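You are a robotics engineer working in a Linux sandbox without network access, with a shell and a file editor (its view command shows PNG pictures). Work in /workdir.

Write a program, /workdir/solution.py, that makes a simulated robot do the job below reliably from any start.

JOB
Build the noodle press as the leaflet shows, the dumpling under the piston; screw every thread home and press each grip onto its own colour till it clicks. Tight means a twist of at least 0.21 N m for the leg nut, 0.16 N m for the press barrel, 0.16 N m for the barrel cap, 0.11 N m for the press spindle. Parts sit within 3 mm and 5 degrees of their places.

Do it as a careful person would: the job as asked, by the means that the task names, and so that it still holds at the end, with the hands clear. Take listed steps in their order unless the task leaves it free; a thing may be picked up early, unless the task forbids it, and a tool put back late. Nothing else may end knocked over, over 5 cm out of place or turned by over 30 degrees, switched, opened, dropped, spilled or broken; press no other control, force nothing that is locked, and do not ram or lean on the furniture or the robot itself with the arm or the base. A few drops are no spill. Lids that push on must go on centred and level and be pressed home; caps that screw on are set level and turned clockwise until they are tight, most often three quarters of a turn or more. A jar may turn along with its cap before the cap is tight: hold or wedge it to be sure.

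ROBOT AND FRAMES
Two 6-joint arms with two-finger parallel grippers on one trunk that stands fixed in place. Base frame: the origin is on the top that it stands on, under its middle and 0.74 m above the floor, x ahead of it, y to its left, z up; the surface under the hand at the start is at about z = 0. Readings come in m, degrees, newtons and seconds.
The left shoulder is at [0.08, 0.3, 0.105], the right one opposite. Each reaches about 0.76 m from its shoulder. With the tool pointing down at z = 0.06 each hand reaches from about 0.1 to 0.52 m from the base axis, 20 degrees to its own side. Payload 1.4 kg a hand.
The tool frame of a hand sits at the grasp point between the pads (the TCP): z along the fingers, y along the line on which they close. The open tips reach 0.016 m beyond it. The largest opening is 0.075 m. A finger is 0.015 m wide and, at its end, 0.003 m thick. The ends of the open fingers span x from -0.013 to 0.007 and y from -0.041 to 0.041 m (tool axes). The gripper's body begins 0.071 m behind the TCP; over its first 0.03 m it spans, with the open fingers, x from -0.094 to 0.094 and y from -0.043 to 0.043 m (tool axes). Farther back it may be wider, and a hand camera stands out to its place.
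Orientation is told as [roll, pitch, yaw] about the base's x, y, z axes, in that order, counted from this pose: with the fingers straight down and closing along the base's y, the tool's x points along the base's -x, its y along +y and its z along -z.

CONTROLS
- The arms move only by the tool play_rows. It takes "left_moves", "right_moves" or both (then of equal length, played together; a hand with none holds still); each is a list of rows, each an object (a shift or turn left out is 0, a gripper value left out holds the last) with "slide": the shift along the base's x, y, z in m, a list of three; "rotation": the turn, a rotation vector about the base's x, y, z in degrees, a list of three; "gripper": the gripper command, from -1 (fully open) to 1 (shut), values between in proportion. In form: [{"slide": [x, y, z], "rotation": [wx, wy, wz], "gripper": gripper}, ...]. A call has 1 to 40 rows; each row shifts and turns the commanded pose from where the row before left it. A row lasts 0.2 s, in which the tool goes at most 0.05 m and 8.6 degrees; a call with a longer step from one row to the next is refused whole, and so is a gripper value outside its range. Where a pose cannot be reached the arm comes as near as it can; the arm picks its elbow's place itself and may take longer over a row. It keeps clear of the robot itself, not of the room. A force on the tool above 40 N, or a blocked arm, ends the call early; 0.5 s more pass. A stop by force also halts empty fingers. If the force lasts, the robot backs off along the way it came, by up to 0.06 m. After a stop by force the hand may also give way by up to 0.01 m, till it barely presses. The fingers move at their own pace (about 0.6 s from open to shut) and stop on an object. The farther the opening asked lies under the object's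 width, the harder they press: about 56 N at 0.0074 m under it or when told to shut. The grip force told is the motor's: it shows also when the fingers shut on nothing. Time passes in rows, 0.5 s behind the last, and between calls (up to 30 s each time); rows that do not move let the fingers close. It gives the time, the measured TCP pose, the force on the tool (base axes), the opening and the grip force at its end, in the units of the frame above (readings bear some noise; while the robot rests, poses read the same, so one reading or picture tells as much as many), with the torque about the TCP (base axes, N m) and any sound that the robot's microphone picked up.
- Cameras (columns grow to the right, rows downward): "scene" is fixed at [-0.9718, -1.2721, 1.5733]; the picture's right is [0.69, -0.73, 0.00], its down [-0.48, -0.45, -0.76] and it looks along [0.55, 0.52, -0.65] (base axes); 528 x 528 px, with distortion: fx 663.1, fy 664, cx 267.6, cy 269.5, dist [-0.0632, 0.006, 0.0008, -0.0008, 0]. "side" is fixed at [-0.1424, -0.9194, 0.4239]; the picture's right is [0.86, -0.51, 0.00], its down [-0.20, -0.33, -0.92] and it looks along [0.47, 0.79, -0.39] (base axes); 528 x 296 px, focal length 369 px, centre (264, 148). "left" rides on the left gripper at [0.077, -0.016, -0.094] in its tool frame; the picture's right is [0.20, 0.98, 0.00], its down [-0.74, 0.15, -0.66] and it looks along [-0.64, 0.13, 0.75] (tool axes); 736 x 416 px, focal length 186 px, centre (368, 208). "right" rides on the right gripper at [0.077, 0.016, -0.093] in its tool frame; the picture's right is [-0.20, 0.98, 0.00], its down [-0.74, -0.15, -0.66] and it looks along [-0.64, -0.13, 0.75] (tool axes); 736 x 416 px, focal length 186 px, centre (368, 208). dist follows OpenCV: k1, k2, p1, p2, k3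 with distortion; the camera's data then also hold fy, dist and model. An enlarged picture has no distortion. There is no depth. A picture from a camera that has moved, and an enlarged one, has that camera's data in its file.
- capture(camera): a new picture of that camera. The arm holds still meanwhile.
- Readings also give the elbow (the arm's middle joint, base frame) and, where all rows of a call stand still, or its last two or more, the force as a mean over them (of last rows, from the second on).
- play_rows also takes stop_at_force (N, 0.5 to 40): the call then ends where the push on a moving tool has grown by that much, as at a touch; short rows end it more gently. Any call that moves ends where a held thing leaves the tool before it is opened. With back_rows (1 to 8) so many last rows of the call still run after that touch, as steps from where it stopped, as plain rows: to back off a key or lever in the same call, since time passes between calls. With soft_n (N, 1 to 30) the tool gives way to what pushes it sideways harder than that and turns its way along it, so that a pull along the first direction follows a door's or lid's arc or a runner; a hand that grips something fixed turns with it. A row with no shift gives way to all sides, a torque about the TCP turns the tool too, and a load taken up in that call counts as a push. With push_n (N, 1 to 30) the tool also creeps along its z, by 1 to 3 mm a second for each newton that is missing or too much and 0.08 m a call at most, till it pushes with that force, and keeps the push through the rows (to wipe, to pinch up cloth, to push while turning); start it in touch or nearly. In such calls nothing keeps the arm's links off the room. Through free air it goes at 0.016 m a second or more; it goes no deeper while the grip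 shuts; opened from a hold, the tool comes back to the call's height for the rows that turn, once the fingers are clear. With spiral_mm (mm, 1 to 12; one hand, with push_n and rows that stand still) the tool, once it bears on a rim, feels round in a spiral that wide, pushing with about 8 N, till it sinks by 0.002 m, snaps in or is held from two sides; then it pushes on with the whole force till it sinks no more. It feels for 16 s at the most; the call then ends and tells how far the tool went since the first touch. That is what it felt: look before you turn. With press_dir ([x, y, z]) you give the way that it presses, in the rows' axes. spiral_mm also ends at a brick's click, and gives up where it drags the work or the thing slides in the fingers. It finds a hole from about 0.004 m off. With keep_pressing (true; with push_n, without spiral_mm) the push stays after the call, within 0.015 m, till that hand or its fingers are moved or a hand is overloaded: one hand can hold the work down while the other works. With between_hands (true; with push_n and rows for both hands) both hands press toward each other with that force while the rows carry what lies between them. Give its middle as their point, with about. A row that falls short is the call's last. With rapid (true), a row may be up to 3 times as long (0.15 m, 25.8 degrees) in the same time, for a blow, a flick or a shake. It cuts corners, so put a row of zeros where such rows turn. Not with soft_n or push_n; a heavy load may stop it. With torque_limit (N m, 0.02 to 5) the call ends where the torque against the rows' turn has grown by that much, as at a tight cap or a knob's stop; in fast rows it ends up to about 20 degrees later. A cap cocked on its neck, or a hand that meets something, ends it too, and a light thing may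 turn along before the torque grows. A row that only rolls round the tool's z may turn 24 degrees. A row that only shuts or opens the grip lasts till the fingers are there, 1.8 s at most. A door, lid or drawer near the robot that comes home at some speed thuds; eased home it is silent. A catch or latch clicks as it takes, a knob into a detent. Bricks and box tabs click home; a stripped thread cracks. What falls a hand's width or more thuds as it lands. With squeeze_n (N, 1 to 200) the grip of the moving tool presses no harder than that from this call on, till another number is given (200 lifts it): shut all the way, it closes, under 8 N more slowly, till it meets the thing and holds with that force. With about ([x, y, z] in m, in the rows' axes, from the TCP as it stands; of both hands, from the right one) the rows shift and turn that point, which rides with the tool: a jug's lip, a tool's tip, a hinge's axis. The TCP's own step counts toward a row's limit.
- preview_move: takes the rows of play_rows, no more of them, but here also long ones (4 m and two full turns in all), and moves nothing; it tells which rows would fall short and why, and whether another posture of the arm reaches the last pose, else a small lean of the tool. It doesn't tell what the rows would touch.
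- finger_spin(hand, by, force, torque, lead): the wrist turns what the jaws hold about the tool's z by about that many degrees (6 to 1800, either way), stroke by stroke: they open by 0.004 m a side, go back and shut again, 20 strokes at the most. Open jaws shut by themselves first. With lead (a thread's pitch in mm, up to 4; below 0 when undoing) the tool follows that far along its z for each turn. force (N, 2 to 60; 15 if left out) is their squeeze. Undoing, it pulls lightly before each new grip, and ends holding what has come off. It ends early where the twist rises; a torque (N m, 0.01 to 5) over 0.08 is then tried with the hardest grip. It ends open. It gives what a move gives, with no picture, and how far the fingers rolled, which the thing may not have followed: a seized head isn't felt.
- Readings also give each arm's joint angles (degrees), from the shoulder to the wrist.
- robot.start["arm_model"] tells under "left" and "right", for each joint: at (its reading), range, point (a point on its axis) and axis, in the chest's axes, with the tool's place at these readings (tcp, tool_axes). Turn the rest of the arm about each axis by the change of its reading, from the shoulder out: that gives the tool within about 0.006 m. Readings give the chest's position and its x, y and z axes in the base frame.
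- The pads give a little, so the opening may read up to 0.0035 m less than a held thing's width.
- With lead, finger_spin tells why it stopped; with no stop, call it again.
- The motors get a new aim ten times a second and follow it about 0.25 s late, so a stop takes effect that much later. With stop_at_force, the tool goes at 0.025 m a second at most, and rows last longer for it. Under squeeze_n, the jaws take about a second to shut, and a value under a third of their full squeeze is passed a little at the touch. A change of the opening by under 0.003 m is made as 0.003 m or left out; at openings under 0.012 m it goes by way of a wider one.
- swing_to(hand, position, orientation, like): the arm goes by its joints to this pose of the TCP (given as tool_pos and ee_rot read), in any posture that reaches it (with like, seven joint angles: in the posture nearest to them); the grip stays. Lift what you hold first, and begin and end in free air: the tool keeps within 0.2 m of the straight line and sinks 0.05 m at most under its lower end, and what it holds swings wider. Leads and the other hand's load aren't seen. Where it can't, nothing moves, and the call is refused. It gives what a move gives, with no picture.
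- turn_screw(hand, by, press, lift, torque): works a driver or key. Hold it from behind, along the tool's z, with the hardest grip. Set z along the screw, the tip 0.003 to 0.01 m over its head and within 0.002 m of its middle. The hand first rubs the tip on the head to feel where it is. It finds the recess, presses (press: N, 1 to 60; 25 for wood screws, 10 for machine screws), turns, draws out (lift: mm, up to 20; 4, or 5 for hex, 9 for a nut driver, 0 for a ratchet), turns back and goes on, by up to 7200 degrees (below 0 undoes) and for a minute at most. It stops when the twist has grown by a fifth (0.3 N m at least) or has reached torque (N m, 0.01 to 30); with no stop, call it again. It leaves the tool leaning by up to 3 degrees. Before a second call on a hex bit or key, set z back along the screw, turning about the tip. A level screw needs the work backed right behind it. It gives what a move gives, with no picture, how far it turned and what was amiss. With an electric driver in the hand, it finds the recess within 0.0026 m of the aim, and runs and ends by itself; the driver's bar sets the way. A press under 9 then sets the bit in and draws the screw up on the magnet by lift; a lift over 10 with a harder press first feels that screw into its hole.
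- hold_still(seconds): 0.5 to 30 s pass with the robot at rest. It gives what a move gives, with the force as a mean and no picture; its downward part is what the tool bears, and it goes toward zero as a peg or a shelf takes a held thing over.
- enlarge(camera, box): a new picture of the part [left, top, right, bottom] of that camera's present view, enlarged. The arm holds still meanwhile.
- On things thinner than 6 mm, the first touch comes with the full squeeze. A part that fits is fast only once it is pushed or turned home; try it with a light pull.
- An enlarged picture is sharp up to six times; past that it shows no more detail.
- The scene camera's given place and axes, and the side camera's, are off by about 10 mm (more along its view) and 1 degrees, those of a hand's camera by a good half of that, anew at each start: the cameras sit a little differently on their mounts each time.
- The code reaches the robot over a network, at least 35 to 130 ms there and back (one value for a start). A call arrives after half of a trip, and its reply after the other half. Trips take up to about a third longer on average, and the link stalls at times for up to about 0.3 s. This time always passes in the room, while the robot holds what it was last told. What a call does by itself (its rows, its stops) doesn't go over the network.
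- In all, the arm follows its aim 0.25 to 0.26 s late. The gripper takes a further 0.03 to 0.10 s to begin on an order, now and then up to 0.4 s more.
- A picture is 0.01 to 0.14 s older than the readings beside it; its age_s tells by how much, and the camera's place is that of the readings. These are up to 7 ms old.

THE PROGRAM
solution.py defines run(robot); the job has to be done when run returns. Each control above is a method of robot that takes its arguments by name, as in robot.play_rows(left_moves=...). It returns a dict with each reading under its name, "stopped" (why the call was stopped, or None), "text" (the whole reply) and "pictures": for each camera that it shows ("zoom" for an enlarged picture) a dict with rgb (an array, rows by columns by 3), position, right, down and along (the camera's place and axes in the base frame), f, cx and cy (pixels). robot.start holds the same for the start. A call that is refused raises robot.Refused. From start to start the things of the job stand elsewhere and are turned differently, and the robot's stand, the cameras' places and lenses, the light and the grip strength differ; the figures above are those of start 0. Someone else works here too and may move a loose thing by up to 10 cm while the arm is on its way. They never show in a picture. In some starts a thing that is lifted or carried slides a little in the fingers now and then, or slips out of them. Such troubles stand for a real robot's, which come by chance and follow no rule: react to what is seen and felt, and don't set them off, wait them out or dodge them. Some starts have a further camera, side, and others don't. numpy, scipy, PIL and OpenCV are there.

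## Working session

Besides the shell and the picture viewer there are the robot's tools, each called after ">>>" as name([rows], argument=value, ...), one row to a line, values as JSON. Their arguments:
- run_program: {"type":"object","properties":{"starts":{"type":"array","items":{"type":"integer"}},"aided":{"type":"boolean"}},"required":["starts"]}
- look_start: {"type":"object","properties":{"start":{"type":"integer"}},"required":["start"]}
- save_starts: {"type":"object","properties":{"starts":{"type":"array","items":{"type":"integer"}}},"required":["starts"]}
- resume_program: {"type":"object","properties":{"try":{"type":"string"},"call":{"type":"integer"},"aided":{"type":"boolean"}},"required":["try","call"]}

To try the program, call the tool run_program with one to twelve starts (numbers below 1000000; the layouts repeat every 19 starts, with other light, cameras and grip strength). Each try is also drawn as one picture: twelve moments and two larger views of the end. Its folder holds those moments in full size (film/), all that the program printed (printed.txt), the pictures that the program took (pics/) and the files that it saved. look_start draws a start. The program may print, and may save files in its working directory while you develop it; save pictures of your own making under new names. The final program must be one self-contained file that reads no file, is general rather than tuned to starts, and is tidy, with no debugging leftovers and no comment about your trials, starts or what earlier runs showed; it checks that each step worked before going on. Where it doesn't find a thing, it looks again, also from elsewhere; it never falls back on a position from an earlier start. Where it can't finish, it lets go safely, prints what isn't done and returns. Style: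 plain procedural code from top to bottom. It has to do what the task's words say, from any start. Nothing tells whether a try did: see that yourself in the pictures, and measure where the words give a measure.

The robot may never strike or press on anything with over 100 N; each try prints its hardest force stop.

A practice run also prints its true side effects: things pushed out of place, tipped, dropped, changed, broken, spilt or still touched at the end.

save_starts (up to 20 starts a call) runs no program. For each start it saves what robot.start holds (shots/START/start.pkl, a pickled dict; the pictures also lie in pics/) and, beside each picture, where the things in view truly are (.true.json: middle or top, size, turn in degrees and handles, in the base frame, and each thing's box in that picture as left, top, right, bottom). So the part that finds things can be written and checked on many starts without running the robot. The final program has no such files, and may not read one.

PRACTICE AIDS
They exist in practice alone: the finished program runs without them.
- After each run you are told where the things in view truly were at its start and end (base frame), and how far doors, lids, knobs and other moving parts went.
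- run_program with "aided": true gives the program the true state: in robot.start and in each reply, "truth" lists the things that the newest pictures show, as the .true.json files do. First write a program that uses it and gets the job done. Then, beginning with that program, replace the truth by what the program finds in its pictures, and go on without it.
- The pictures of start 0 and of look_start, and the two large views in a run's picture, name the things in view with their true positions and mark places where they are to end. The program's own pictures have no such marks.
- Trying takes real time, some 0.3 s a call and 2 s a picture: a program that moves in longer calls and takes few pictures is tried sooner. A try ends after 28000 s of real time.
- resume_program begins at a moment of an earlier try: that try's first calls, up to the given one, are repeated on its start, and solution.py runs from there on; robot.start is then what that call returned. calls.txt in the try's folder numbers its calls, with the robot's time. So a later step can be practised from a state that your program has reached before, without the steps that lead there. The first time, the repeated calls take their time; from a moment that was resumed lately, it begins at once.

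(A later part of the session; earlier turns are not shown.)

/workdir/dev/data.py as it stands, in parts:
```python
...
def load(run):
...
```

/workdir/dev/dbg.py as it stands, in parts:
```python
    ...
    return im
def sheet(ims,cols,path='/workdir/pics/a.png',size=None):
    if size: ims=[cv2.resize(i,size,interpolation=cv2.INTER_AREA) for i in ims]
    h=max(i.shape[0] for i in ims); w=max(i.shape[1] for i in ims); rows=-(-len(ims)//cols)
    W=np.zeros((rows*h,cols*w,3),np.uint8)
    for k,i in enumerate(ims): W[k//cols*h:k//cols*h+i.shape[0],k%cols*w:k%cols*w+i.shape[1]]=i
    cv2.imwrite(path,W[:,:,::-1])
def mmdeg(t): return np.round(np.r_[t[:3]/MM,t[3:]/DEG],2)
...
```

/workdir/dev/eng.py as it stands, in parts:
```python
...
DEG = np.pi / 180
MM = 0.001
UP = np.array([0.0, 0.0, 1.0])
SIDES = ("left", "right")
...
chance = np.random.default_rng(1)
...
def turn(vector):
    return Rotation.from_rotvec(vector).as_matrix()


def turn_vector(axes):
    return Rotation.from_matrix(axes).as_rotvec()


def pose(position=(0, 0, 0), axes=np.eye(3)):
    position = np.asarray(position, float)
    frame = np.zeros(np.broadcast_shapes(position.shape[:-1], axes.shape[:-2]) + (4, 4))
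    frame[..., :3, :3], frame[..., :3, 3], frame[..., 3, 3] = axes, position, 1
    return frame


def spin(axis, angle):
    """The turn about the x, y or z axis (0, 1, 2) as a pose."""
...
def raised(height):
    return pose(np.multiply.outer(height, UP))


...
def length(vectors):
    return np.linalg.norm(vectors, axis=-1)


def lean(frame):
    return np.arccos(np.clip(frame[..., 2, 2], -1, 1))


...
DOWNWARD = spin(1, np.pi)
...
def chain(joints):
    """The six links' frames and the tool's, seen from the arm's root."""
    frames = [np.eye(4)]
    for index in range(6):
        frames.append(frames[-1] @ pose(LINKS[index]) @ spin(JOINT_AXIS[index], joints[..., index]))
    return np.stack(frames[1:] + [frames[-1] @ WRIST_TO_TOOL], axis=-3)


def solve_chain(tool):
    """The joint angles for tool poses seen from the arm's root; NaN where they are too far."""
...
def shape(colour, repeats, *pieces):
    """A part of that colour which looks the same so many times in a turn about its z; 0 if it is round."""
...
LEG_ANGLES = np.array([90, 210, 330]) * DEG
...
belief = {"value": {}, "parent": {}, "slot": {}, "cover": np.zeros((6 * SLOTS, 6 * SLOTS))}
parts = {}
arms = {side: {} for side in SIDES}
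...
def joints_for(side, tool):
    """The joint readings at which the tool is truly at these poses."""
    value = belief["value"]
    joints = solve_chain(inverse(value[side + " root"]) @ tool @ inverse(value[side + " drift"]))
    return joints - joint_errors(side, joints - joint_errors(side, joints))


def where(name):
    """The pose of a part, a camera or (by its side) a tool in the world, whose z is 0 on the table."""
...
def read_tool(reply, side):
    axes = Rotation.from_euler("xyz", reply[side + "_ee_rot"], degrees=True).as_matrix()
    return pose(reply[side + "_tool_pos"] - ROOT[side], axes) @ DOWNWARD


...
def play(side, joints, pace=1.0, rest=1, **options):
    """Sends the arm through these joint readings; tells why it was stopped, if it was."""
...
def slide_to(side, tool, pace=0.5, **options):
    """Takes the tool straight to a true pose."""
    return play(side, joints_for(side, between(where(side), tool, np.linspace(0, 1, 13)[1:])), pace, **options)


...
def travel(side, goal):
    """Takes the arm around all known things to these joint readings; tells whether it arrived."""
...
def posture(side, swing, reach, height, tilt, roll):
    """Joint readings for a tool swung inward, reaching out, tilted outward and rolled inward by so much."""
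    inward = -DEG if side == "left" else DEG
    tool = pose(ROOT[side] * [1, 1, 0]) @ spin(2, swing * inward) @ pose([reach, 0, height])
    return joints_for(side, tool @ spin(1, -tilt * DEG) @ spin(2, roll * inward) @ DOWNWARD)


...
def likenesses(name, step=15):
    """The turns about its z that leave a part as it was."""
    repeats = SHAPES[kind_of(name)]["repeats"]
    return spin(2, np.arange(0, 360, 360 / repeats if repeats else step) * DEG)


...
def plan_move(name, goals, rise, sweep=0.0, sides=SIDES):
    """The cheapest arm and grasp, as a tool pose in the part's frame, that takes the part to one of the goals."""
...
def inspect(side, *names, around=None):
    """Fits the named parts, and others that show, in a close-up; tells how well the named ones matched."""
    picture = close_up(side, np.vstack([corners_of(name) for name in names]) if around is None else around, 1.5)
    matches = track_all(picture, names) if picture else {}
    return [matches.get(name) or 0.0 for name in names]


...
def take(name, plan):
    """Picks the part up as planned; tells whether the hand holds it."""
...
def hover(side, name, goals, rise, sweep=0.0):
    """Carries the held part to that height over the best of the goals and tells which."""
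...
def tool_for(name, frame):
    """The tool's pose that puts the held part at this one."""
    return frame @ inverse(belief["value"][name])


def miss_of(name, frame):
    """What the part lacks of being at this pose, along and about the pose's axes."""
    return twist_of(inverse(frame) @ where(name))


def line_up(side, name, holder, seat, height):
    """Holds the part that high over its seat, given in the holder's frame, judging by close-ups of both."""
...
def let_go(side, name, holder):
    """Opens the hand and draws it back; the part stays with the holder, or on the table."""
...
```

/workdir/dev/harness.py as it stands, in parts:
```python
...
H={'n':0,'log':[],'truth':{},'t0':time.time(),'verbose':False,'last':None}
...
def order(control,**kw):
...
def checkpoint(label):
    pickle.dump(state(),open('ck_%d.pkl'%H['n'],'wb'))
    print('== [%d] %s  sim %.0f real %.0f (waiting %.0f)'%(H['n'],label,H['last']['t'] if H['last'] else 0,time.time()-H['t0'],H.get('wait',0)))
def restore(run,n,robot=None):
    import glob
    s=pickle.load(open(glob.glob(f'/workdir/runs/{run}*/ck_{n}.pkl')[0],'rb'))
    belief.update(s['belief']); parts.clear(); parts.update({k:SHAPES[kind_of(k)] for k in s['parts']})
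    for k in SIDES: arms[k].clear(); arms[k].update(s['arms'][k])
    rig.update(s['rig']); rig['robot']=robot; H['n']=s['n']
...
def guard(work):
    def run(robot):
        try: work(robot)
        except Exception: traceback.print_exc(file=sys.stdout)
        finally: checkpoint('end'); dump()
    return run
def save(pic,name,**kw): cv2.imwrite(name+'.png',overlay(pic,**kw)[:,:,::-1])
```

>>> run_program(starts=[0], aided=true)

```text
start 0: the program ran to its end; ended at 147 s after 110 calls; force stops 0; side effects: none; picture: runs/011_start0/film.png
truly, at the start (base frame, m): press base middle [0.271, -0.11, 0.018], turned -90.0 degrees; noodle dish middle [0.197, 0.315, 0.014], turned 89.0 degrees; press leg middle [0.377, -0.289, 0.054], turned -90.0 degrees; press leg middle [0.377, -0.339, 0.054], turned -90.0 degrees; press leg middle [0.377, -0.389, 0.054], turned -90.0 degrees; press top plate middle [0.161, 0.113, 0.009], turned -107.0 degrees; noodle die middle [0.176, -0.401, 0.008], turned -166.0 degrees; rice dumpling middle [0.484, 0.149, 0.02], turned 95.0 degrees; press piston middle [0.246, -0.279, 0.015], turned -157.0 degrees; leg nut middle [0.416, -0.161, 0.007], turned 70.0 degrees; leg nut middle [0.004, -0.213, 0.007], turned 132.0 degrees; leg nut middle [0.032, -0.11, 0.007], turned -141.0 degrees; press barrel middle [0.343, 0.299, 0.039], turned 100.0 degrees; barrel cap middle [0.2, -0.536, 0.014], turned -172.0 degrees; press spindle middle [0.377, -0.449, 0.046], turned 0.0 degrees; red spindle grip middle [0.272, -0.39, 0.011], turned -85.0 degrees
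truly, at the end (base frame, m): press base middle [0.271, -0.11, 0.018], turned -90.0 degrees; noodle dish middle [0.197, 0.315, 0.014], turned 89.0 degrees; press leg middle [0.377, -0.289, 0.054], turned -90.0 degrees; press leg middle [0.377, -0.339, 0.054], turned -90.0 degrees; press leg middle [0.377, -0.389, 0.054], turned -90.0 degrees; press top plate middle [0.161, 0.113, 0.009], turned -107.0 degrees; noodle die middle [0.176, -0.401, 0.008], turned -166.0 degrees; rice dumpling middle [0.484, 0.149, 0.02], turned 95.0 degrees; press piston middle [0.246, -0.279, 0.015], turned -157.0 degrees; leg nut middle [0.416, -0.161, 0.007], turned 70.0 degrees; leg nut middle [0.004, -0.213, 0.007], turned 132.0 degrees; leg nut middle [0.032, -0.11, 0.007], turned -141.0 degrees; press barrel middle [0.343, 0.299, 0.039], turned 100.0 degrees; barrel cap middle [0.2, -0.536, 0.014], turned -172.0 degrees; press spindle middle [0.377, -0.449, 0.046], turned 0.0 degrees; red spindle grip middle [0.272, -0.39, 0.011], turned -85.0 degrees
  gauge [-9.48 10.32  0.22] median 2.4 missing: []
== [110] end  sim 146 real 143 (waiting 123)
```

```bash
cd /workdir && cat >> dev/harness.py <<'E'
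PICS=[]
_track_all=eng.track_all
def track_all(picture,first=()):
    r=_track_all(picture,first)
    if H.get('show'):
        print('   [%d] '%H['n']+' '.join('%s %.2f'%(k,v) for k,v in r.items() if v is not None and (k in first or not first)))
        save(picture,'o%04d'%H['n'])
    return r
eng.track_all=track_all
def tell(label,side,name=None,frame=None):
    r=H['last']; lag=(arms[side]['read'][:3,3]-arms[side]['command'][:3,3])/MM; rot=turn_vector(arms[side]['read'][:3,:3]@arms[side]['command'][:3,:3].T)/DEG
    print('[%d] %s lag'%(H['n'],label),lag.round(1),rot.round(1),'F',np.round(r.get(side+'_mean force',r[side+'_wrist_force']),1),'T',np.round(r[side+'_ft_torque'],2),'gap %.1f/%.0fN'%(r[side+'_finger_gap']/MM,r[side+'_finger_force']),'' if name is None else mmdeg(miss_of(name,frame)).round(1))
def truth_of(word):
    return [(t['centre'],t['yaw'],t['tilt'],t['foot_top_z']) for t in H['truth'] if word in t['name']]
E
cat > dev/sh.py <<'E'
import sys,glob,cv2,numpy as np
# usage: sh.py run cols [numbers...]
run=sorted(glob.glob('/workdir/runs/%s*'%sys.argv[1]))[-1]; cols=int(sys.argv[2])
fs=sorted(glob.glob(run+'/o*.png'))
if len(sys.argv)>3:
    sel=[]
    for a in sys.argv[3:]:
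        lo,hi=(map(int,a.split('-')) if '-' in a else (int(a),int(a)))
        sel+=[f for f in fs if lo<=int(f[-8:-4])<=hi]
    fs=sel
ims=[]
for f in fs:
    i=cv2.imread(f); 
    if cols>2: i=cv2.resize(i,(552,312),interpolation=cv2.INTER_AREA)
    cv2.putText(i,f[-8:-4],(5,20),0,.6,(255,255,255),2); ims.append(i)
h=max(i.shape[0] for i in ims); w=max(i.shape[1] for i in ims); rows=-(-len(ims)//cols)
W=np.zeros((rows*h,cols*w,3),np.uint8)
for k,i in enumerate(ims): W[k//cols*h:k//cols*h+i.shape[0],k%cols*w:k%cols*w+i.shape[1]]=i
cv2.imwrite('/workdir/pics/a.png',W); print(run,len(ims),W.shape)
E
cat > solution.py <<'E'
import sys; sys.path.insert(0,'/workdir/dev')
from harness import *
def work(robot):
    restore('011',110,robot); H['show']=1
    name='leg 1'; seats=spin(2,LEG_ANGLES[0])@pose([.08,0,.014])@likenesses(name)
    plan=plan_move(name,where('base')@seats,.03); side=plan['side']
    print(side,plan['cost'],lean(plan['grasp']@DOWNWARD)/DEG)
    print('take',take(name,plan)); tell('taken',side)
    checkpoint('taken')
    k=hover(side,name,where('base')@seats,.035); seat=seats[k]
    print(line_up(side,name,'base',seat,.026)); tell('lined',side,name,where('base')@seat)
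    checkpoint('lined')
    for h in (23,20,17,12,6,2,0,-2,-4):
        slide_to(side,tool_for(name,where('base')@seat@raised(h*MM)),.2,rest=3); tell('h %d'%h,side,name,where('base')@seat)
    inspect(side,'base',name); tell('seen',side,name,where('base')@seat)
    let_go(side,name,'base')
    inspect(side,'base',name); tell('free',side,name,where('base')@seat)
    print(truth_of('leg')[:3],truth_of('base'))
run=guard(work)
E
```

```text
(no output)
```

>>> resume_program(try="011_start0", call=110, aided=true)

```text
start 0: the program ran to its end; ended at 199 s after 49 calls; force stops 0; side effects: none; picture: runs/012_start0/film.png
truly, at the start (base frame, m): press base middle [0.271, -0.11, 0.018], turned -90.0 degrees; noodle dish middle [0.197, 0.315, 0.014], turned 89.0 degrees; press leg middle [0.377, -0.289, 0.054], turned -90.0 degrees; press leg middle [0.377, -0.339, 0.054], turned -90.0 degrees; press leg middle [0.377, -0.389, 0.054], turned -90.0 degrees; press top plate middle [0.161, 0.113, 0.009], turned -107.0 degrees; noodle die middle [0.176, -0.401, 0.008], turned -166.0 degrees; rice dumpling middle [0.484, 0.149, 0.02], turned 95.0 degrees; press piston middle [0.246, -0.279, 0.015], turned -157.0 degrees; leg nut middle [0.416, -0.161, 0.007], turned 70.0 degrees; leg nut middle [0.004, -0.213, 0.007], turned 132.0 degrees; leg nut middle [0.032, -0.11, 0.007], turned -141.0 degrees; press barrel middle [0.343, 0.299, 0.039], turned 100.0 degrees; barrel cap middle [0.2, -0.536, 0.014], turned -172.0 degrees; press spindle middle [0.377, -0.449, 0.046], turned 0.0 degrees; red spindle grip middle [0.272, -0.39, 0.011], turned -85.0 degrees
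truly, at the end (base frame, m): press base middle [0.271, -0.11, 0.018], turned -90.0 degrees; noodle dish middle [0.197, 0.315, 0.014], turned 89.0 degrees; press leg middle [0.332, -0.288, 0.02], turned -90.0 degrees; press leg middle [0.377, -0.339, 0.054], turned -90.0 degrees; press leg middle [0.377, -0.389, 0.054], turned -90.0 degrees; press top plate middle [0.161, 0.113, 0.009], turned -107.0 degrees; noodle die middle [0.176, -0.401, 0.008], turned -166.0 degrees; rice dumpling middle [0.484, 0.149, 0.02], turned 95.0 degrees; press piston middle [0.246, -0.279, 0.015], turned -157.0 degrees; leg nut middle [0.416, -0.161, 0.007], turned 70.0 degrees; leg nut middle [0.004, -0.213, 0.007], turned 132.0 degrees; leg nut middle [0.032, -0.11, 0.007], turned -141.0 degrees; press barrel middle [0.343, 0.299, 0.039], turned 100.0 degrees; barrel cap middle [0.2, -0.536, 0.014], turned -172.0 degrees; press spindle middle [0.377, -0.449, 0.046], turned 0.0 degrees; red spindle grip middle [0.272, -0.39, 0.011], turned -85.0 degrees
grip 0.87 dumpling 0.54 leaflet 0.85 rack 0.66
   [115] leg 1 0.92
   [120] leg 1 0.77
   [126] leg 1 0.99
   [127] stopped: stopped in row 5 (right hand): the held thing left the tool; the commanded pose is now the measured one
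   [128] leg 1 0.07
take False
[128] taken lag [0. 0. 0.] [0. 0. 0.] F [-0.4  0.2 -2.1] T [-0.01 -0.07  0.03] gap 0.0/43N 
== [128] taken  sim 164 real 100 (waiting 14)
   [131] base 0.64 leg 1 0.12
   [135] base 0.63 leg 1 0.12
   [139] base 0.62 leg 1 0.07
   [143] base 0.59 leg 1 0.17
0.16594656166924424
[146] lined lag [-2.6 -0.4 -1.4] [ 0.   0.3 -0.2] F [-0.3 -1.5 -1.5] T [ 0.02  0.04 -0.03] gap 0.0/43N [-1.   0.4 25.8 -0.   0.  -0.1]
== [146] lined  sim 182 real 114 (waiting 26)
[147] h 23 lag [-1.  -0.6  0.3] [-0.1  0.1 -0.1] F [ 0.5 -0.1  0.8] T [0.02 0.03 0.01] gap 0.0/44N [-1.2  0.6 23.2  0.1  0.1 -0.1]
[148] h 20 lag [-1.1 -0.9  0.3] [-0.1  0.1 -0.1] F [ 0.4 -0.1  0.9] T [-0.03  0.05  0.  ] gap 0.0/44N [-1.5  0.7 20.3  0.1  0.1 -0. ]
[149] h 17 lag [-1.4 -0.7  0.4] [-0.1  0.1 -0. ] F [-0.1 -0.5  1.1] T [-0.01  0.03  0.01] gap 0.0/43N [-1.5  0.8 17.4  0.1  0.1 -0.1]
[150] h 12 lag [-1.4 -0.8  0.7] [-0.1  0.1 -0.1] F [ 0.3 -0.6  0.8] T [-0.01  0.03  0.02] gap 0.0/43N [-1.6  1.  12.7  0.1  0.1 -0.2]
[151] h 6 lag [-1.1 -0.5  0.7] [-0.1  0.1 -0.2] F [ 0.2 -0.5  1.6] T [-0.01  0.03  0.03] gap 0.0/44N [-1.2  0.8  6.7  0.1  0.1 -0.2]
[152] h 2 lag [-1.  -0.3  0.7] [-0.1  0.1 -0.2] F [ 0.1 -0.2  0.9] T [-0.03  0.02  0.02] gap 0.0/43N [-1.   0.8  2.7  0.1  0.1 -0.2]
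[153] h 0 lag [-1.1 -0.4  0.6] [-0.1  0.1 -0.1] F [ 0.2 -0.6  1.5] T [-0.03  0.05  0.  ] gap 0.0/43N [-1.   0.9  0.6  0.1  0.1 -0. ]
[154] h -2 lag [-1.2 -0.2  0.3] [-0.1  0.1 -0. ] F [ 0.2 -0.2  1.2] T [ 0.01  0.05 -0.03] gap 0.0/44N [-0.9  1.1 -1.7  0.1  0.1 -0.1]
[155] h -4 lag [-1.4 -0.5  0.4] [-0.1  0.1 -0.1] F [ 0.2 -0.2  1.3] T [-0.02  0.04  0.05] gap 0.0/43N [-1.2  1.2 -3.6  0.1  0.1 -0. ]
   [156] base 0.60 leg 1 0.63
[156] seen lag [-1.4 -0.5  0.4] [-0.1  0.1 -0.1] F [ 0.2 -0.2  1.3] T [-0.02  0.04  0.05] gap 0.0/43N [-1.1  4.6 -3.4 -1.4  0.1 -1.5]
   [159] base 0.63 leg 1 0.37
[159] free lag [ 0.2  0.8 -2.2] [ 0.1 -0.2 -0.4] F [ 0.1 -0.9 -0.7] T [ 0.04 -0.02 -0.07] gap 12.1/0N [-1.2  4.6 -3.5 -1.3  0.1 -1.5]
[([0.332, -0.288, 0.02], -90.0, 111, [-0.003, 0.044]), ([0.377, -0.339, 0.054], -90.0, 0, [0.006, 0.102]), ([0.377, -0.389, 0.054], -90.0, 0, [0.006, 0.102])] [([0.271, -0.11, 0.018], -90.0, 0, [0.0, 0.036])]
== [159] end  sim 198 real 127 (waiting 38)
```

```bash
cd /workdir && python dev/sh.py 012 2 114-128; sed -n 110,130p runs/012_start0/calls.txt; python - <<'E'
import pickle
L=pickle.load(open('/workdir/runs/012_start0/log.pkl','rb'))
for n,c,kw,d in L:
    if 121<=n<=127 and c=='play_rows': print(n,kw,d['text'][:1500],'\n')
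E
```

```text
/workdir/runs/012_start0 5 (1248, 1472, 3)
110 146.8 s enlarge
111 148.0 s play_rows
112 149.7 s play_rows
113 150.9 s play_rows
114 151.0 s capture
115 151.5 s enlarge
116 152.8 s play_rows
117 153.8 s play_rows
118 154.8 s play_rows
119 156.6 s play_rows
120 156.6 s enlarge
121 158.2 s play_rows
122 159.2 s play_rows
123 160.2 s play_rows
124 161.2 s play_rows
125 162.2 s play_rows
126 162.2 s enlarge
127 164.2 s play_rows
128 164.3 s enlarge
129 166.3 s play_rows
130 168.5 s play_rows
121 {'right_moves': [{'slide': [0.0004196570727085791, -0.0011198404212699655, -0.0028984935995576763], 'rotation': [-0.05567000421856163, -0.039212707734257626, -0.03517039458599979]}, {'slide': [0.001578355871850401, 0.00059716441512663, -0.004501095486564431], 'rotation': [0.07071220588725757, -0.09106822031250414, -0.09889497794076575]}, {'slide': [0, 0, 0]}]} t: 158.2
left_tool_pos: [0.1824, 0.499, 0.2485]
left_ee_rot: [-2.1, -25.5, 60.7]
left_wrist_force: [0.1, -0.2, 0.2]
left_ft_torque: [-0.01, -0.06, 0.03]
left_finger_gap: 0.075
left_finger_force: 0.0
left_joint angles: [-59.8, -15.3, 0.0, 89.5, 80.3, 88.3, 0.8]
left_elbow: [0.0351, 0.257, 0.36]
right_tool_pos: [0.3748, -0.29, 0.0689]
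right_ee_rot: [-0.4, -6.0, -0.2]
right_wrist_force: [-0.2, 0.5, 1.2]
right_ft_torque: [-0.01, 0.04, 0.0]
right_finger_gap: 0.0275
right_finger_force: 0.0
right_joint angles: [1.9, 14.5, 0.0, 100.3, 59.3, 90.6, 2.1]
right_elbow: [0.146, -0.2971, 0.3609]
right joints allow a turn about the tool's z of: [120.0, -120.0]
chest position: [0.0001, -0.0, 0.1051]
chest axes: [[1.0, 0.0, 0.0], [0.0, 1.0, 0.0], [0.0, 0.0, 1.0]] 

122 {'right_moves': [{'slide': [0.00036693752021110804, 0.0011415416500578889, -0.001842936633167952], 'rotation': [0.13153574699909037, -0.2607747593655275, -0.20341423954187357]}, {'slide': [0, 0, 0]}]} t: 159.2
left_tool_pos: [0.1824, 0.499, 0.2485]
left_ee_rot: [-2.1, -25.5, 60.7]
left_wrist_force: [0.1, 0.3, -0.2]
left_ft_torque: [-0.02, -0.06, -0.01]
left_finger_gap: 0.075
left_finger_force: 0.0
left_joint angles: [-59.8, -15.3, 0.0, 89.5, 80.3, 88.3, 0.8]
left_elbow: [0.0351, 0.257, 0.36]
right_tool_pos: [0.3753, -0.2899, 0.0661]
right_ee_rot: [-0.3, -6.2, -0.3]
right_wrist_force: [-1.0, -0.2, 0.6]
right_ft_torque: [0.0, 0.02, -0.01]
right_finger_gap: 0.0275
right_finger_force: 0.1
right_joint angles: [1.8, 14.5, 0.0, 100.9, 58.4, 90.5, 2.1]
right_elbow: [0.146, -0.2971, 0.3609]
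right joints allow a turn about the tool's z of: [120.0, -120.0]
chest position: [0.0001, -0.0, 0.1051]
chest axes: [[1.0, 0.0, 0.0], [0.0, 1.0, 0.0], [0.0, 0.0, 1.0]] 

123 {'right_moves': [{'slide': [-0.00014512966369145675, 0.0009697457209400691, 0.0009545715646288588], 'rotation': [0.028545287212668823, -0.05715862845575598, -0.06169149633982084]}, {'slide': [0, 0, 0]}]} t: 160.2
left_tool_pos: [0.1824, 0.499, 0.2485]
left_ee_rot: [-2.1, -25.5, 60.7]
left_wrist_force: [-0.2, 0.9, 0.0]
left_ft_torque: [0.0, -0.02, 0.02]
left_finger_gap: 0.075
left_finger_force: 0.1
left_joint angles: [-59.8, -15.3, 0.0, 89.5, 80.3, 88.3, 0.8]
left_elbow: [0.0351, 0.257, 0.36]
right_tool_pos: [0.3754, -0.2891, 0.0663]
right_ee_rot: [-0.3, -6.2, -0.2]
right_wrist_force: [-2.9, 0.3, -1.1]
right_ft_torque: [-0.01, -0.02, 0.01]
right_finger_gap: 0.0275
right_finger_force: 0.1
right_joint angles: [2.0, 14.5, 0.0, 100.9, 58.4, 90.5, 2.1]
right_elbow: [0.146, -0.2971, 0.3609]
right joints allow a turn about the tool's z of: [120.0, -120.0]
chest position: [0.0001, -0.0, 0.1051]
chest axes: [[1.0, 0.0, 0.0], [0.0, 1.0, 0.0], [0.0, 0.0, 1.0]] 

124 {'right_moves': [{'slide': [-0.00025747013031662824, 0.00045177370534106066, 0.0007544465113929685], 'rotation': [0.024495132433707465, -0.05643378839695052, -0.06441911045499568]}, {'slide': [0, 0, 0]}]} t: 161.2
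left_tool_pos: [0.1824, 0.499, 0.2485]
left_ee_rot: [-2.1, -25.5, 60.7]
left_wrist_force: [-0.1, 0.3, 0.0]
left_ft_torque: [0.0, -0.04, -0.01]
left_finger_gap: 0.075
left_finger_force: 0.1
left_joint angles: [-59.8, -15.3, 0.0, 89.5, 80.3, 88.3, 0.8]
left_elbow: [0.0351, 0.257, 0.36]
right_tool_pos: [0.3752, -0.2882, 0.0663]
right_ee_rot: [-0.3, -6.3, -0.2]
right_wrist_force: [0.7, 0.1, 0.0]
right_ft_torque: [0.0, 0.0, 0.03]
right_finger_gap: 0.0275
right_finger_force: 0.0
right_joint angles: [2.1, 14.4, 0.0, 100.9, 58.4, 90.5, 2.3]
right_elbow: [0.146, -0.2971, 0.3609]
right joints allow a turn about the tool's z of: [120.0, -120.0]
chest position: [0.0001, -0.0, 0.1051]
chest axes: [[1.0, 0.0, 0.0], [0.0, 1.0, 0.0], [0.0, 0.0, 1.0]] 

125 {'right_moves': [{'gripper': 1.0}], 'squeeze_n': 200} t: 162.2
left_tool_pos: [0.1823, 0.499, 0.2485]
left_ee_rot: [-2.1, -25.5, 60.7]
left_wrist_force: [0.6, -0.7, 0.4]
left_mean force: [0.08, -0.2, -0.17]
left_ft_torque: [0.03, -0.01, 0.0]
left_finger_gap: 0.075
left_finger_force: 0.0
left_joint angles: [-59.8, -15.3, 0.0, 89.5, 80.3, 88.3, 0.8]
left_elbow: [0.0351, 0.257, 0.36]
right_tool_pos: [0.3752, -0.2886, 0.0664]
right_ee_rot: [-0.2, -6.3, -0.3]
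right_wrist_force: [2.7, 0.0, -0.1]
right_mean force: [2.11, -0.46, 0.03]
right_ft_torque: [-0.03, 0.05, 0.02]
right_finger_gap: 0.0134
right_finger_force: 55.9
right_joint angles: [2.0, 14.4, 0.0, 100.9, 58.4, 90.5, 2.3]
right_elbow: [0.146, -0.2971, 0.3609]
right joints allow a turn about the tool's z of: [120.0, -120.0]
chest position: [0.0001, -0.0, 0.1051]
chest axes: [[1.0, 0.0, 0.0], [0.0, 1.0, 0.0], [0.0, 0.0, 1.0]] 

127 {'right_moves': [{'slide': [6.92575895347991e-05, -0.0023508803407564435, 0.005877278894953326], 'rotation': [-0.11515315740546593, 0.33794306248950556, 0.43036732292113783]}, {'slide': [-2.046523684384738e-05, -1.4536665172584437e-05, 0.01345484891520161], 'rotation': [1.8558112906814843e-05, 0.0002386273007080655, 1.853386881849518e-07]}, {'slide': [-2.225083271328865e-05, -1.4592905627353395e-05, 0.01345484602075207], 'rotation': [1.8170298038590153e-05, 0.0002501228655393202, 1.8527129504339284e-07]}, {'slide': [-1.1779741721951176e-05, -7.316989318479836e-06, 0.006727421877828238], 'rotation': [8.939978409619479e-06, 0.0001293798261387186, 9.260941167120729e-08]}, {'slide': [0, 0, 0]}]} t: 164.2
left_tool_pos: [0.1823, 0.499, 0.2485]
left_ee_rot: [-2.1, -25.5, 60.7]
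left_wrist_force: [0.1, 0.1, 1.3]
left_ft_torque: [0.0, -0.02, -0.01]
left_finger_gap: 0.075
left_finger_force: 0.2
left_joint angles: [-59.8, -15.3, 0.0, 89.5, 80.3, 88.3, 0.8]
left_elbow: [0.0351, 0.257, 0.36]
right_tool_pos: [0.3759, -0.2897, 0.1037]
right_ee_rot: [-0.3, -6.3, -0.4]
right_wrist_force: [-0.4, 0.2, -2.1]
right_ft_torque: [-0.01, -0.07, 0.03]
right_finger_gap: 0.0
right_finger_force: 43.3
right_joint angles: [1.8, 13.5, 0.0, 93.5, 66.7, 90.5, 2.2]
right_elbow: [0.142, -0.297, 0.3618]
right joints allow a turn about the tool's z of: [120.0, -120.0]
chest position: [0.0001, -0.0, 0.1051]
chest axes: [[1.0, 0.0, 0.0], [0.0, 1.0, 0.0], [0.0, 0.0, 1.0]]
stopped in row 5 (right hand): the held thing left the tool; the commanded pose is now the measured one 
```

View /workdir/pics/a.png

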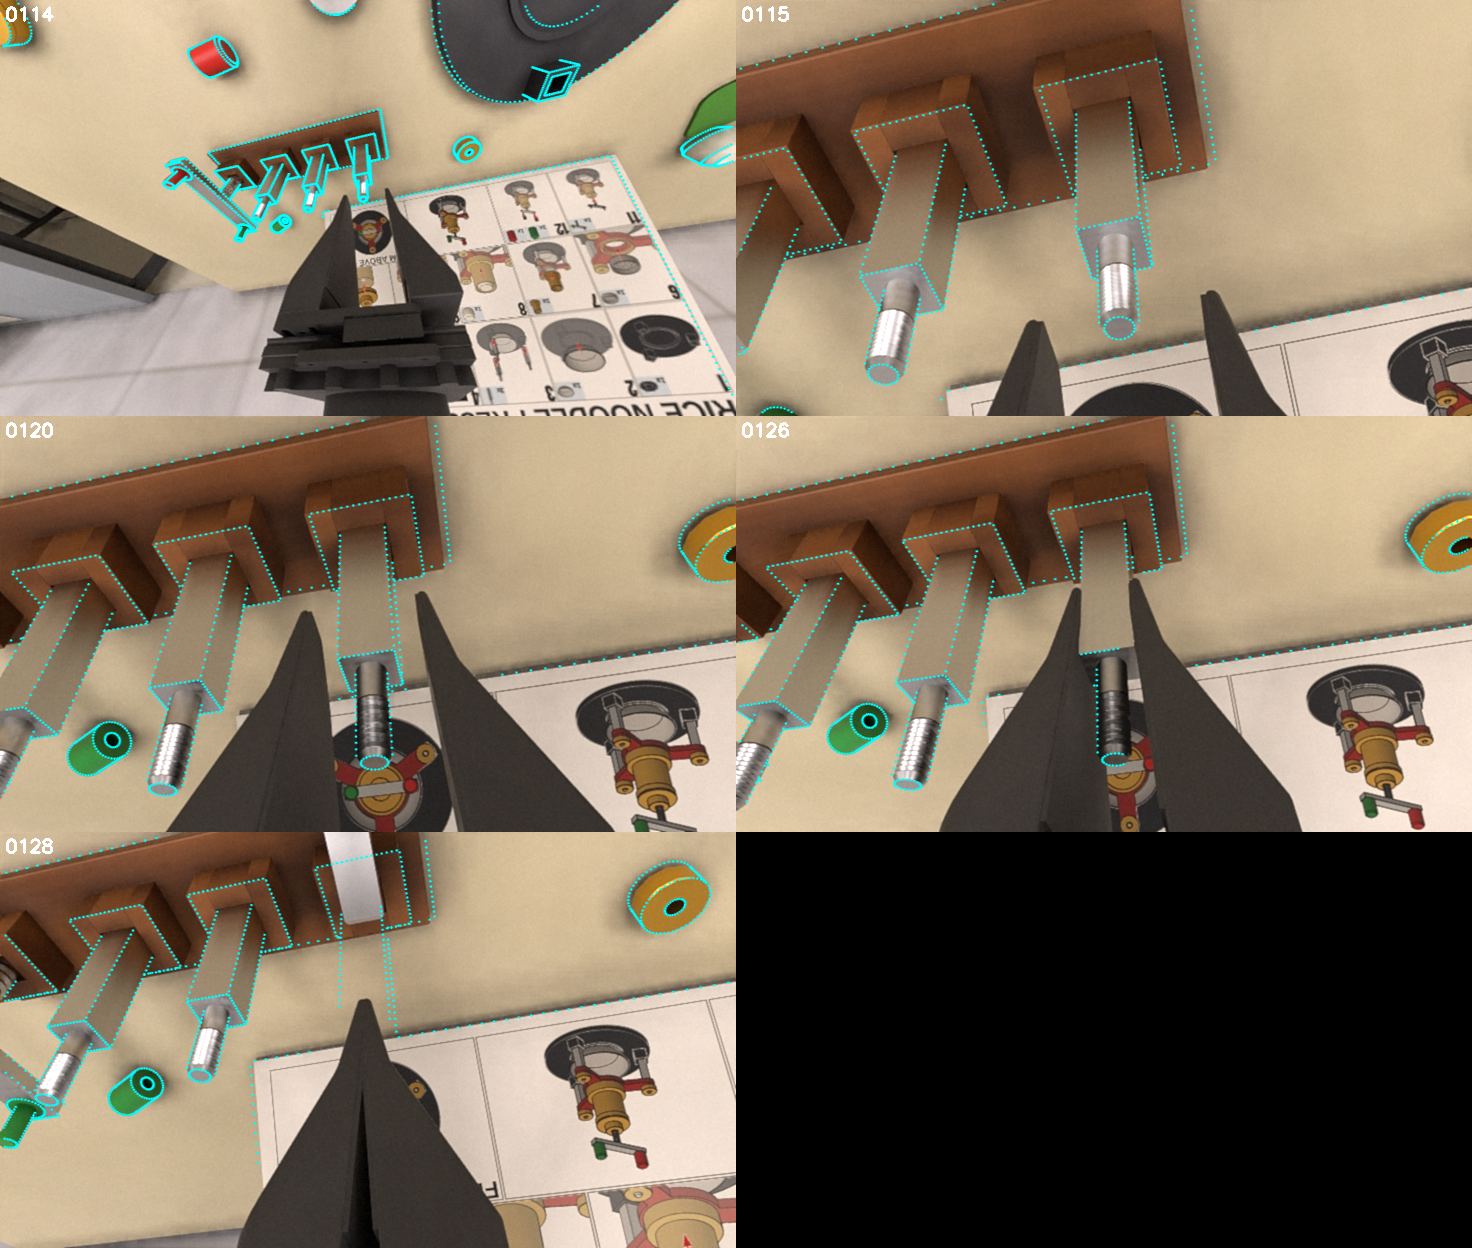

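```bash
cd /workdir && cat > dev/lag.py <<'E'
import sys,pickle,glob
from dbg import *
def walk(run):
    L=pickle.load(open(glob.glob(f'/workdir/runs/{run}*/log.pkl')[0],'rb'))
    return L
from harness import restore
restore('011',110)
cmd={s:arms[s]['command'].copy() for s in SIDES}
for n,c,kw,d in walk('012'):
    if c!='play_rows': continue
    for s in SIDES:
        if s+'_moves' in kw:
            q0=solve_chain(cmd[s])
            for r in kw[s+'_moves']:
                cmd[s][:3,3]+=r.get('slide',[0,0,0]); cmd[s][:3,:3]=turn(np.array(r.get('rotation',[0,0,0]))*DEG)@cmd[s][:3,:3]
            q=solve_chain(eng.read_tool(d,s)); qc=solve_chain(cmd[s])
            print(n,s[0],'%.1f'%d['t'],'dcmd',((qc-q0)/DEG).round(2),'lag',((q-qc)/DEG).round(2))
            if d['stopped']: cmd[s]=eng.read_tool(d,s)
E
cd dev && python lag.py
```

```text
111 r 148.0 dcmd [0. 0. 0. 0. 0. 0.] lag [-0.42 -0.4   0.47 -0.32 -0.44  0.06]
112 r 149.7 dcmd [-28.01   6.8   -4.89  -4.92  -1.43  21.85] lag [-0.14  0.03  0.17  0.38  0.47 -0.73]
113 r 150.9 dcmd [-7.23  7.64 -1.23 -4.07 -1.26  3.31] lag [-0.19 -0.2   0.24  0.41  0.71 -0.2 ]
116 r 152.8 dcmd [ 0.39 -0.73  0.88 -1.42 -1.41  0.47] lag [-0.2   0.35 -0.12  0.35  0.8  -0.34]
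117 r 153.8 dcmd [ 0.14 -0.55  0.34  0.07 -0.08  0.14] lag [-0.17  0.41 -0.11  0.13  0.6  -0.15]
118 r 154.8 dcmd [-0.03 -0.05 -0.01  0.22  0.2  -0.2 ] lag [-0.2   0.17  0.01 -0.02  0.51  0.11]
119 r 156.6 dcmd [ -0.18   2.67   9.56 -11.81   0.6   -0.16] lag [-0.21 -0.19  0.07  0.16 -0.08  0.26]
121 r 158.2 dcmd [-0.12  0.6   0.95 -1.68  0.01 -0.02] lag [-0.12  0.08 -0.51  0.7  -0.09  0.31]
122 r 159.2 dcmd [ 0.11 -0.08  0.51 -0.69  0.09 -0.33] lag [-0.28  0.2  -0.44  0.56 -0.09  0.58]
123 r 160.2 dcmd [ 0.15 -0.12 -0.08  0.14  0.   -0.21] lag [-0.28  0.34 -0.43  0.48 -0.09  0.75]
124 r 161.2 dcmd [ 0.06 -0.14 -0.01  0.09  0.01 -0.13] lag [-0.19  0.35 -0.27  0.26 -0.12  0.73]
125 r 162.2 dcmd [0. 0. 0. 0. 0. 0.] lag [-0.31  0.33 -0.28  0.28 -0.02  0.75]
127 r 164.2 dcmd [-0.32 -0.77 -8.07  9.18 -0.02  0.76] lag [-0.14  0.19  0.38 -0.57 -0.1   0.04]
129 r 166.3 dcmd [11.39 -9.1   3.81  1.24  1.93 11.13] lag [-0.01  0.36 -0.12 -0.48 -0.46 -0.76]
130 r 168.5 dcmd [ 23.12 -14.37  19.11  -0.21   1.84  14.48] lag [-0.07  0.18 -0.06 -0.1  -0.46 -0.59]
132 r 170.0 dcmd [ 0.5  -0.42  2.13 -1.72  0.44  0.37] lag [-0.08  0.31 -0.28  0.63 -0.45 -0.43]
133 r 171.1 dcmd [-0.   -0.11  0.22 -0.75 -0.01 -0.16] lag [-0.03  0.33 -0.18  0.43 -0.34 -0.25]
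134 r 172.1 dcmd [-0.05 -0.02 -0.1   0.2  -0.11 -0.18] lag [ 0.25  0.24  0.    0.12 -0.28 -0.09]
136 r 173.5 dcmd [-0.21  0.05 -0.18  0.32 -0.16 -0.19] lag [ 0.13  0.13  0.2  -0.25 -0.08  0.12]
137 r 174.5 dcmd [-0.07  0.12 -0.2   0.37 -0.2  -0.22] lag [ 0.18  0.15  0.14 -0.41  0.08  0.27]
138 r 175.5 dcmd [-0.05 -0.01  0.06  0.16 -0.16 -0.1 ] lag [ 0.    0.21  0.01 -0.32  0.25  0.41]
140 r 176.9 dcmd [ 0.07 -0.06  0.14 -0.1  -0.2  -0.2 ] lag [ 0.19 -0.13  0.14 -0.28  0.28  0.34]
141 r 177.9 dcmd [ 0.05  0.34 -0.14 -0.04 -0.04  0.26] lag [ 0.23 -0.05  0.12 -0.23  0.19  0.  ]
142 r 178.9 dcmd [-0.   -0.07  0.02 -0.05  0.09  0.34] lag [-0.    0.07  0.08 -0.16  0.2  -0.2 ]
144 r 180.4 dcmd [ 0.02 -0.13  0.04 -0.07 -0.02  0.08] lag [-0.02  0.2   0.02 -0.06  0.23 -0.28]
145 r 181.4 dcmd [ 0.02 -0.13  0.06 -0.09 -0.02  0.08] lag [ 0.09 -0.08  0.35 -0.08  0.2  -0.3 ]
146 r 182.3 dcmd [ 0.01  0.28 -0.33  0.02  0.02 -0.02] lag [ 0.13 -0.28  0.55 -0.05  0.18 -0.33]
147 r 183.9 dcmd [ 0.14 -0.02  0.99 -0.78  0.2  -0.27] lag [ 0.   -0.1   0.03  0.23  0.02 -0.07]
148 r 185.3 dcmd [ 0.02  0.06  0.63 -0.7  -0.    0.  ] lag [-0.04 -0.18  0.09  0.24  0.03 -0.04]
149 r 186.7 dcmd [-0.02  0.07  0.63 -0.7  -0.   -0.02] lag [ 0.05 -0.19  0.08  0.27  0.02 -0.08]
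150 r 188.3 dcmd [ 0.07  0.14  1.03 -1.17 -0.    0.04] lag [ 0.01 -0.24  0.04  0.34  0.02 -0.15]
151 r 189.9 dcmd [ 0.01  0.2   1.22 -1.42 -0.    0.01] lag [ 0.02 -0.14 -0.03  0.33  0.02 -0.18]
152 r 191.3 dcmd [ 0.    0.16  0.8  -0.95 -0.    0.01] lag [ 0.04 -0.11 -0.07  0.32  0.02 -0.21]
153 r 192.7 dcmd [ 0.    0.09  0.39 -0.48 -0.    0.01] lag [ 0.06 -0.13 -0.03  0.31  0.02 -0.15]
154 r 194.1 dcmd [ 0.    0.09  0.39 -0.48 -0.   -0.05] lag [ 0.11 -0.11  0.02  0.23  0.02 -0.15]
155 r 195.4 dcmd [ 0.    0.09  0.39 -0.48 -0.    0.03] lag [ 0.08 -0.19  0.06  0.27  0.02 -0.15]
157 r 196.8 dcmd [0. 0. 0. 0. 0. 0.] lag [ 0.04  0.04  0.    0.32  0.03 -0.2 ]
158 r 198.4 dcmd [ -0.94  -2.47 -12.22  15.11   0.13   0.78] lag [ 0.1  -0.09  0.55 -0.72 -0.07 -0.5 ]
```

```bash
cd /workdir && cat > solution.py <<'E'
import sys; sys.path.insert(0,'/workdir/dev')
from harness import *
def lagq(s): return ((arms[s]['joints']-solve_chain(arms[s]['command']))/DEG).round(2)
def lagp(s): return ((arms[s]['read'][:3,3]-arms[s]['command'][:3,3])/MM).round(1)
def work(robot):
    restore('011',110,robot); s='right'
    q=posture(s,30,.3,.13,5,0); travel(s,q)
    def watch(label,n=4,dt=.5):
        print(label,lagq(s),lagp(s))
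        for i in range(n):
            eng.order('hold_still',seconds=dt); print('    ',lagq(s),lagp(s))
    watch('arrived',6)
    watch('long',2,5)
    for d in (1,-1):
        play(s,q+d*np.array([3,-3,-3,3,3,3])*DEG,.5); play(s,q,.3); watch('from %d'%d,3)
    for rep in range(3):
        play(s,q+chance.normal(size=6)*3*DEG,.5)
        amp=np.array([.5,.5,.6,1,1,1])*DEG
        play(s,q+amp*1.5,.5,rest=0)
        last=arms[s]['command']; rows=[]
        for a in (-1,.8,-.6,.45,-.3,.15,0,0):
            T=chain(q+a*amp)[6]; rows.append({'slide':(T[:3,3]-last[:3,3]).tolist(),'rotation':(turn_vector(T[:3,:3]@last[:3,:3].T)/DEG).tolist()}); last=T
        eng.order('play_rows',right_moves=rows); arms[s]['command']=last
        watch('dither',2)
    for rep in range(3):
        play(s,q+chance.normal(size=6)*3*DEG,.5); play(s,q,.3,rest=10); watch('rest rows',0)
run=guard(work)
E
```

```text
(no output)
```

>>> resume_program(try="011_start0", call=110)

```text
start 0: the program ran to its end; ended at 214 s after 40 calls; force stops 0; side effects: none; picture: runs/013_start0/film.png
truly, at the start (base frame, m): press base middle [0.271, -0.11, 0.018], turned -90.0 degrees; noodle dish middle [0.197, 0.315, 0.014], turned 89.0 degrees; press leg middle [0.377, -0.289, 0.054], turned -90.0 degrees; press leg middle [0.377, -0.339, 0.054], turned -90.0 degrees; press leg middle [0.377, -0.389, 0.054], turned -90.0 degrees; press top plate middle [0.161, 0.113, 0.009], turned -107.0 degrees; noodle die middle [0.176, -0.401, 0.008], turned -166.0 degrees; rice dumpling middle [0.484, 0.149, 0.02], turned 95.0 degrees; press piston middle [0.246, -0.279, 0.015], turned -157.0 degrees; leg nut middle [0.416, -0.161, 0.007], turned 70.0 degrees; leg nut middle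 [0.004, -0.213, 0.007], turned 132.0 degrees; leg nut middle [0.032, -0.11, 0.007], turned -141.0 degrees; press barrel middle [0.343, 0.299, 0.039], turned 100.0 degrees; barrel cap middle [0.2, -0.536, 0.014], turned -172.0 degrees; press spindle middle [0.377, -0.449, 0.046], turned 0.0 degrees; red spindle grip middle [0.272, -0.39, 0.011], turned -85.0 degrees
truly, at the end (base frame, m): press base middle [0.271, -0.11, 0.018], turned -90.0 degrees; noodle dish middle [0.197, 0.315, 0.014], turned 89.0 degrees; press leg middle [0.377, -0.289, 0.054], turned -90.0 degrees; press leg middle [0.377, -0.339, 0.054], turned -90.0 degrees; press leg middle [0.377, -0.389, 0.054], turned -90.0 degrees; press top plate middle [0.161, 0.113, 0.009], turned -107.0 degrees; noodle die middle [0.176, -0.401, 0.008], turned -166.0 degrees; rice dumpling middle [0.484, 0.149, 0.02], turned 95.0 degrees; press piston middle [0.246, -0.279, 0.015], turned -157.0 degrees; leg nut middle [0.416, -0.161, 0.007], turned 70.0 degrees; leg nut middle [0.004, -0.213, 0.007], turned 132.0 degrees; leg nut middle [0.032, -0.11, 0.007], turned -141.0 degrees; press barrel middle [0.343, 0.299, 0.039], turned 100.0 degrees; barrel cap middle [0.2, -0.536, 0.014], turned -172.0 degrees; press spindle middle [0.377, -0.449, 0.046], turned 0.0 degrees; red spindle grip middle [0.272, -0.39, 0.011], turned -85.0 degrees
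arrived [-0.06 -0.06  0.2   0.48  0.29 -1.38] [-3.3  0.1 -0.2]
     [-0.1  -0.03  0.12  0.23  0.26 -0.24] [-1.5 -0.3 -0.2]
     [-0.12 -0.04  0.14  0.23  0.26 -0.23] [-1.5 -0.4 -0.2]
     [-0.12 -0.02  0.11  0.23  0.27 -0.22] [-1.4 -0.4 -0.2]
     [-0.12 -0.02  0.09  0.26  0.27 -0.22] [-1.4 -0.4 -0.1]
     [-0.12 -0.02  0.09  0.26  0.27 -0.22] [-1.4 -0.4 -0.1]
     [-0.13 -0.09  0.17  0.15  0.27 -0.21] [-1.3 -0.4 -0.1]
long [-0.13 -0.09  0.17  0.15  0.27 -0.21] [-1.3 -0.4 -0.1]
     [-0.14 -0.08  0.14  0.16  0.27 -0.2 ] [-1.2 -0.4 -0.1]
     [-0.15 -0.05  0.1   0.18  0.27 -0.19] [-1.1 -0.4 -0. ]
from 1 [-0.13 -0.23 -0.02  0.29  0.34  0.79] [-0.9 -0.8  1.4]
     [-0.14 -0.21 -0.02  0.27  0.34  0.79] [-0.8 -0.8  1.3]
     [-0.13 -0.23 -0.    0.27  0.34  0.79] [-0.9 -0.8  1.3]
     [-0.14 -0.15 -0.07  0.35  0.34  0.8 ] [-0.9 -0.9  1.2]
from -1 [-0.29  0.37 -0.03 -0.24 -0.52 -0.15] [ 2.5 -2.  -1.8]
     [-0.25  0.37 -0.07 -0.2  -0.53 -0.19] [ 2.4 -1.8 -1.6]
     [-0.25  0.37 -0.1  -0.17 -0.53 -0.19] [ 2.4 -1.8 -1.5]
     [-0.24  0.38 -0.13 -0.15 -0.53 -0.21] [ 2.4 -1.7 -1.4]
dither [-0.24 -0.04  0.23  0.15  0.42  0.69] [-1.1 -1.2 -0.6]
     [-0.24 -0.04  0.23  0.15  0.42  0.69] [-1.1 -1.2 -0.6]
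     [-0.25 -0.02  0.18  0.18  0.42  0.7 ] [-1.  -1.2 -0.5]
dither [-0.04  0.13 -0.23  0.23  0.23  0.69] [ 0.1 -0.   0.4]
     [-0.03  0.07 -0.19  0.15  0.24  0.69] [0.2 0.1 0.5]
     [-0.04  0.09 -0.21  0.15  0.24  0.69] [0.3 0.1 0.5]
dither [-0.02  0.13 -0.17  0.28  0.32  0.57] [-0.5  0.2  0.2]
     [-0.02  0.15 -0.22  0.3   0.32  0.58] [-0.4  0.2  0.3]
     [-0.02  0.15 -0.22  0.3   0.32  0.58] [-0.4  0.2  0.3]
rest rows [-0.26 -0.17 -0.12 -0.27  0.49  1.01] [1.8 0.1 1.2]
rest rows [-0.1  -0.06 -0.26 -0.05  0.37  0.85] [1.2 0.5 1.3]
rest rows [ 0.07  0.07 -0.25  0.51  0.32  0.69] [-1.3  0.2  0.9]
== [150] end  sim 214 real 46 (waiting 45)
```

```bash
cd /workdir && cat > solution.py <<'E'
import sys; sys.path.insert(0,'/workdir/dev')
from harness import *
def push(side,way,force,rows=10,**o):
    a,b=chain(joints_for(side,np.array([where(side),pose(.01*way)@where(side)])))[:,6,:3,3]
    r=eng.order('play_rows',**{side+'_moves':[{'slide':[0,0,0]}]*rows},push_n=force,press_dir=((b-a)/length(b-a)).tolist(),**o)
    print('   text:',[l for l in r['text'].split('\n') if not l.startswith(('left_','right_','chest','t:','left joi','right joi'))])
    return r
def work(robot):
    restore('012',128,robot); H['show']=1
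    del parts['leg 1']; belief['parent']['leg 1']=None
    name='leg 3'; seats=spin(2,LEG_ANGLES[0])@pose([.08,0,.014])@likenesses(name)
    plan=plan_move(name,where('base')@seats,.03); side=plan['side']
    print(side,plan['cost'],lean(plan['grasp']@DOWNWARD)/DEG)
    ok=take(name,plan); print('take',ok); tell('taken',side)
    if not ok: return
    checkpoint('taken')
    k=hover(side,name,where('base')@seats,.035); seat=seats[k]
    print(line_up(side,name,'base',seat,.026)); tell('lined',side,name,where('base')@seat)
    checkpoint('lined')
    t=H['last']['t']
    push(side,-UP,10,rows=5,spiral_mm=3); tell('pushed %.0f s'%(H['last']['t']-t),side,name,where('base')@seat)
    eng.order('hold_still',seconds=.5); tell('after',side,name,where('base')@seat)
    inspect(side,'base',name); tell('seen',side,name,where('base')@seat)
    print(truth_of('leg')[:3],truth_of('base'))
run=guard(work)
E
```

```text
(no output)
```

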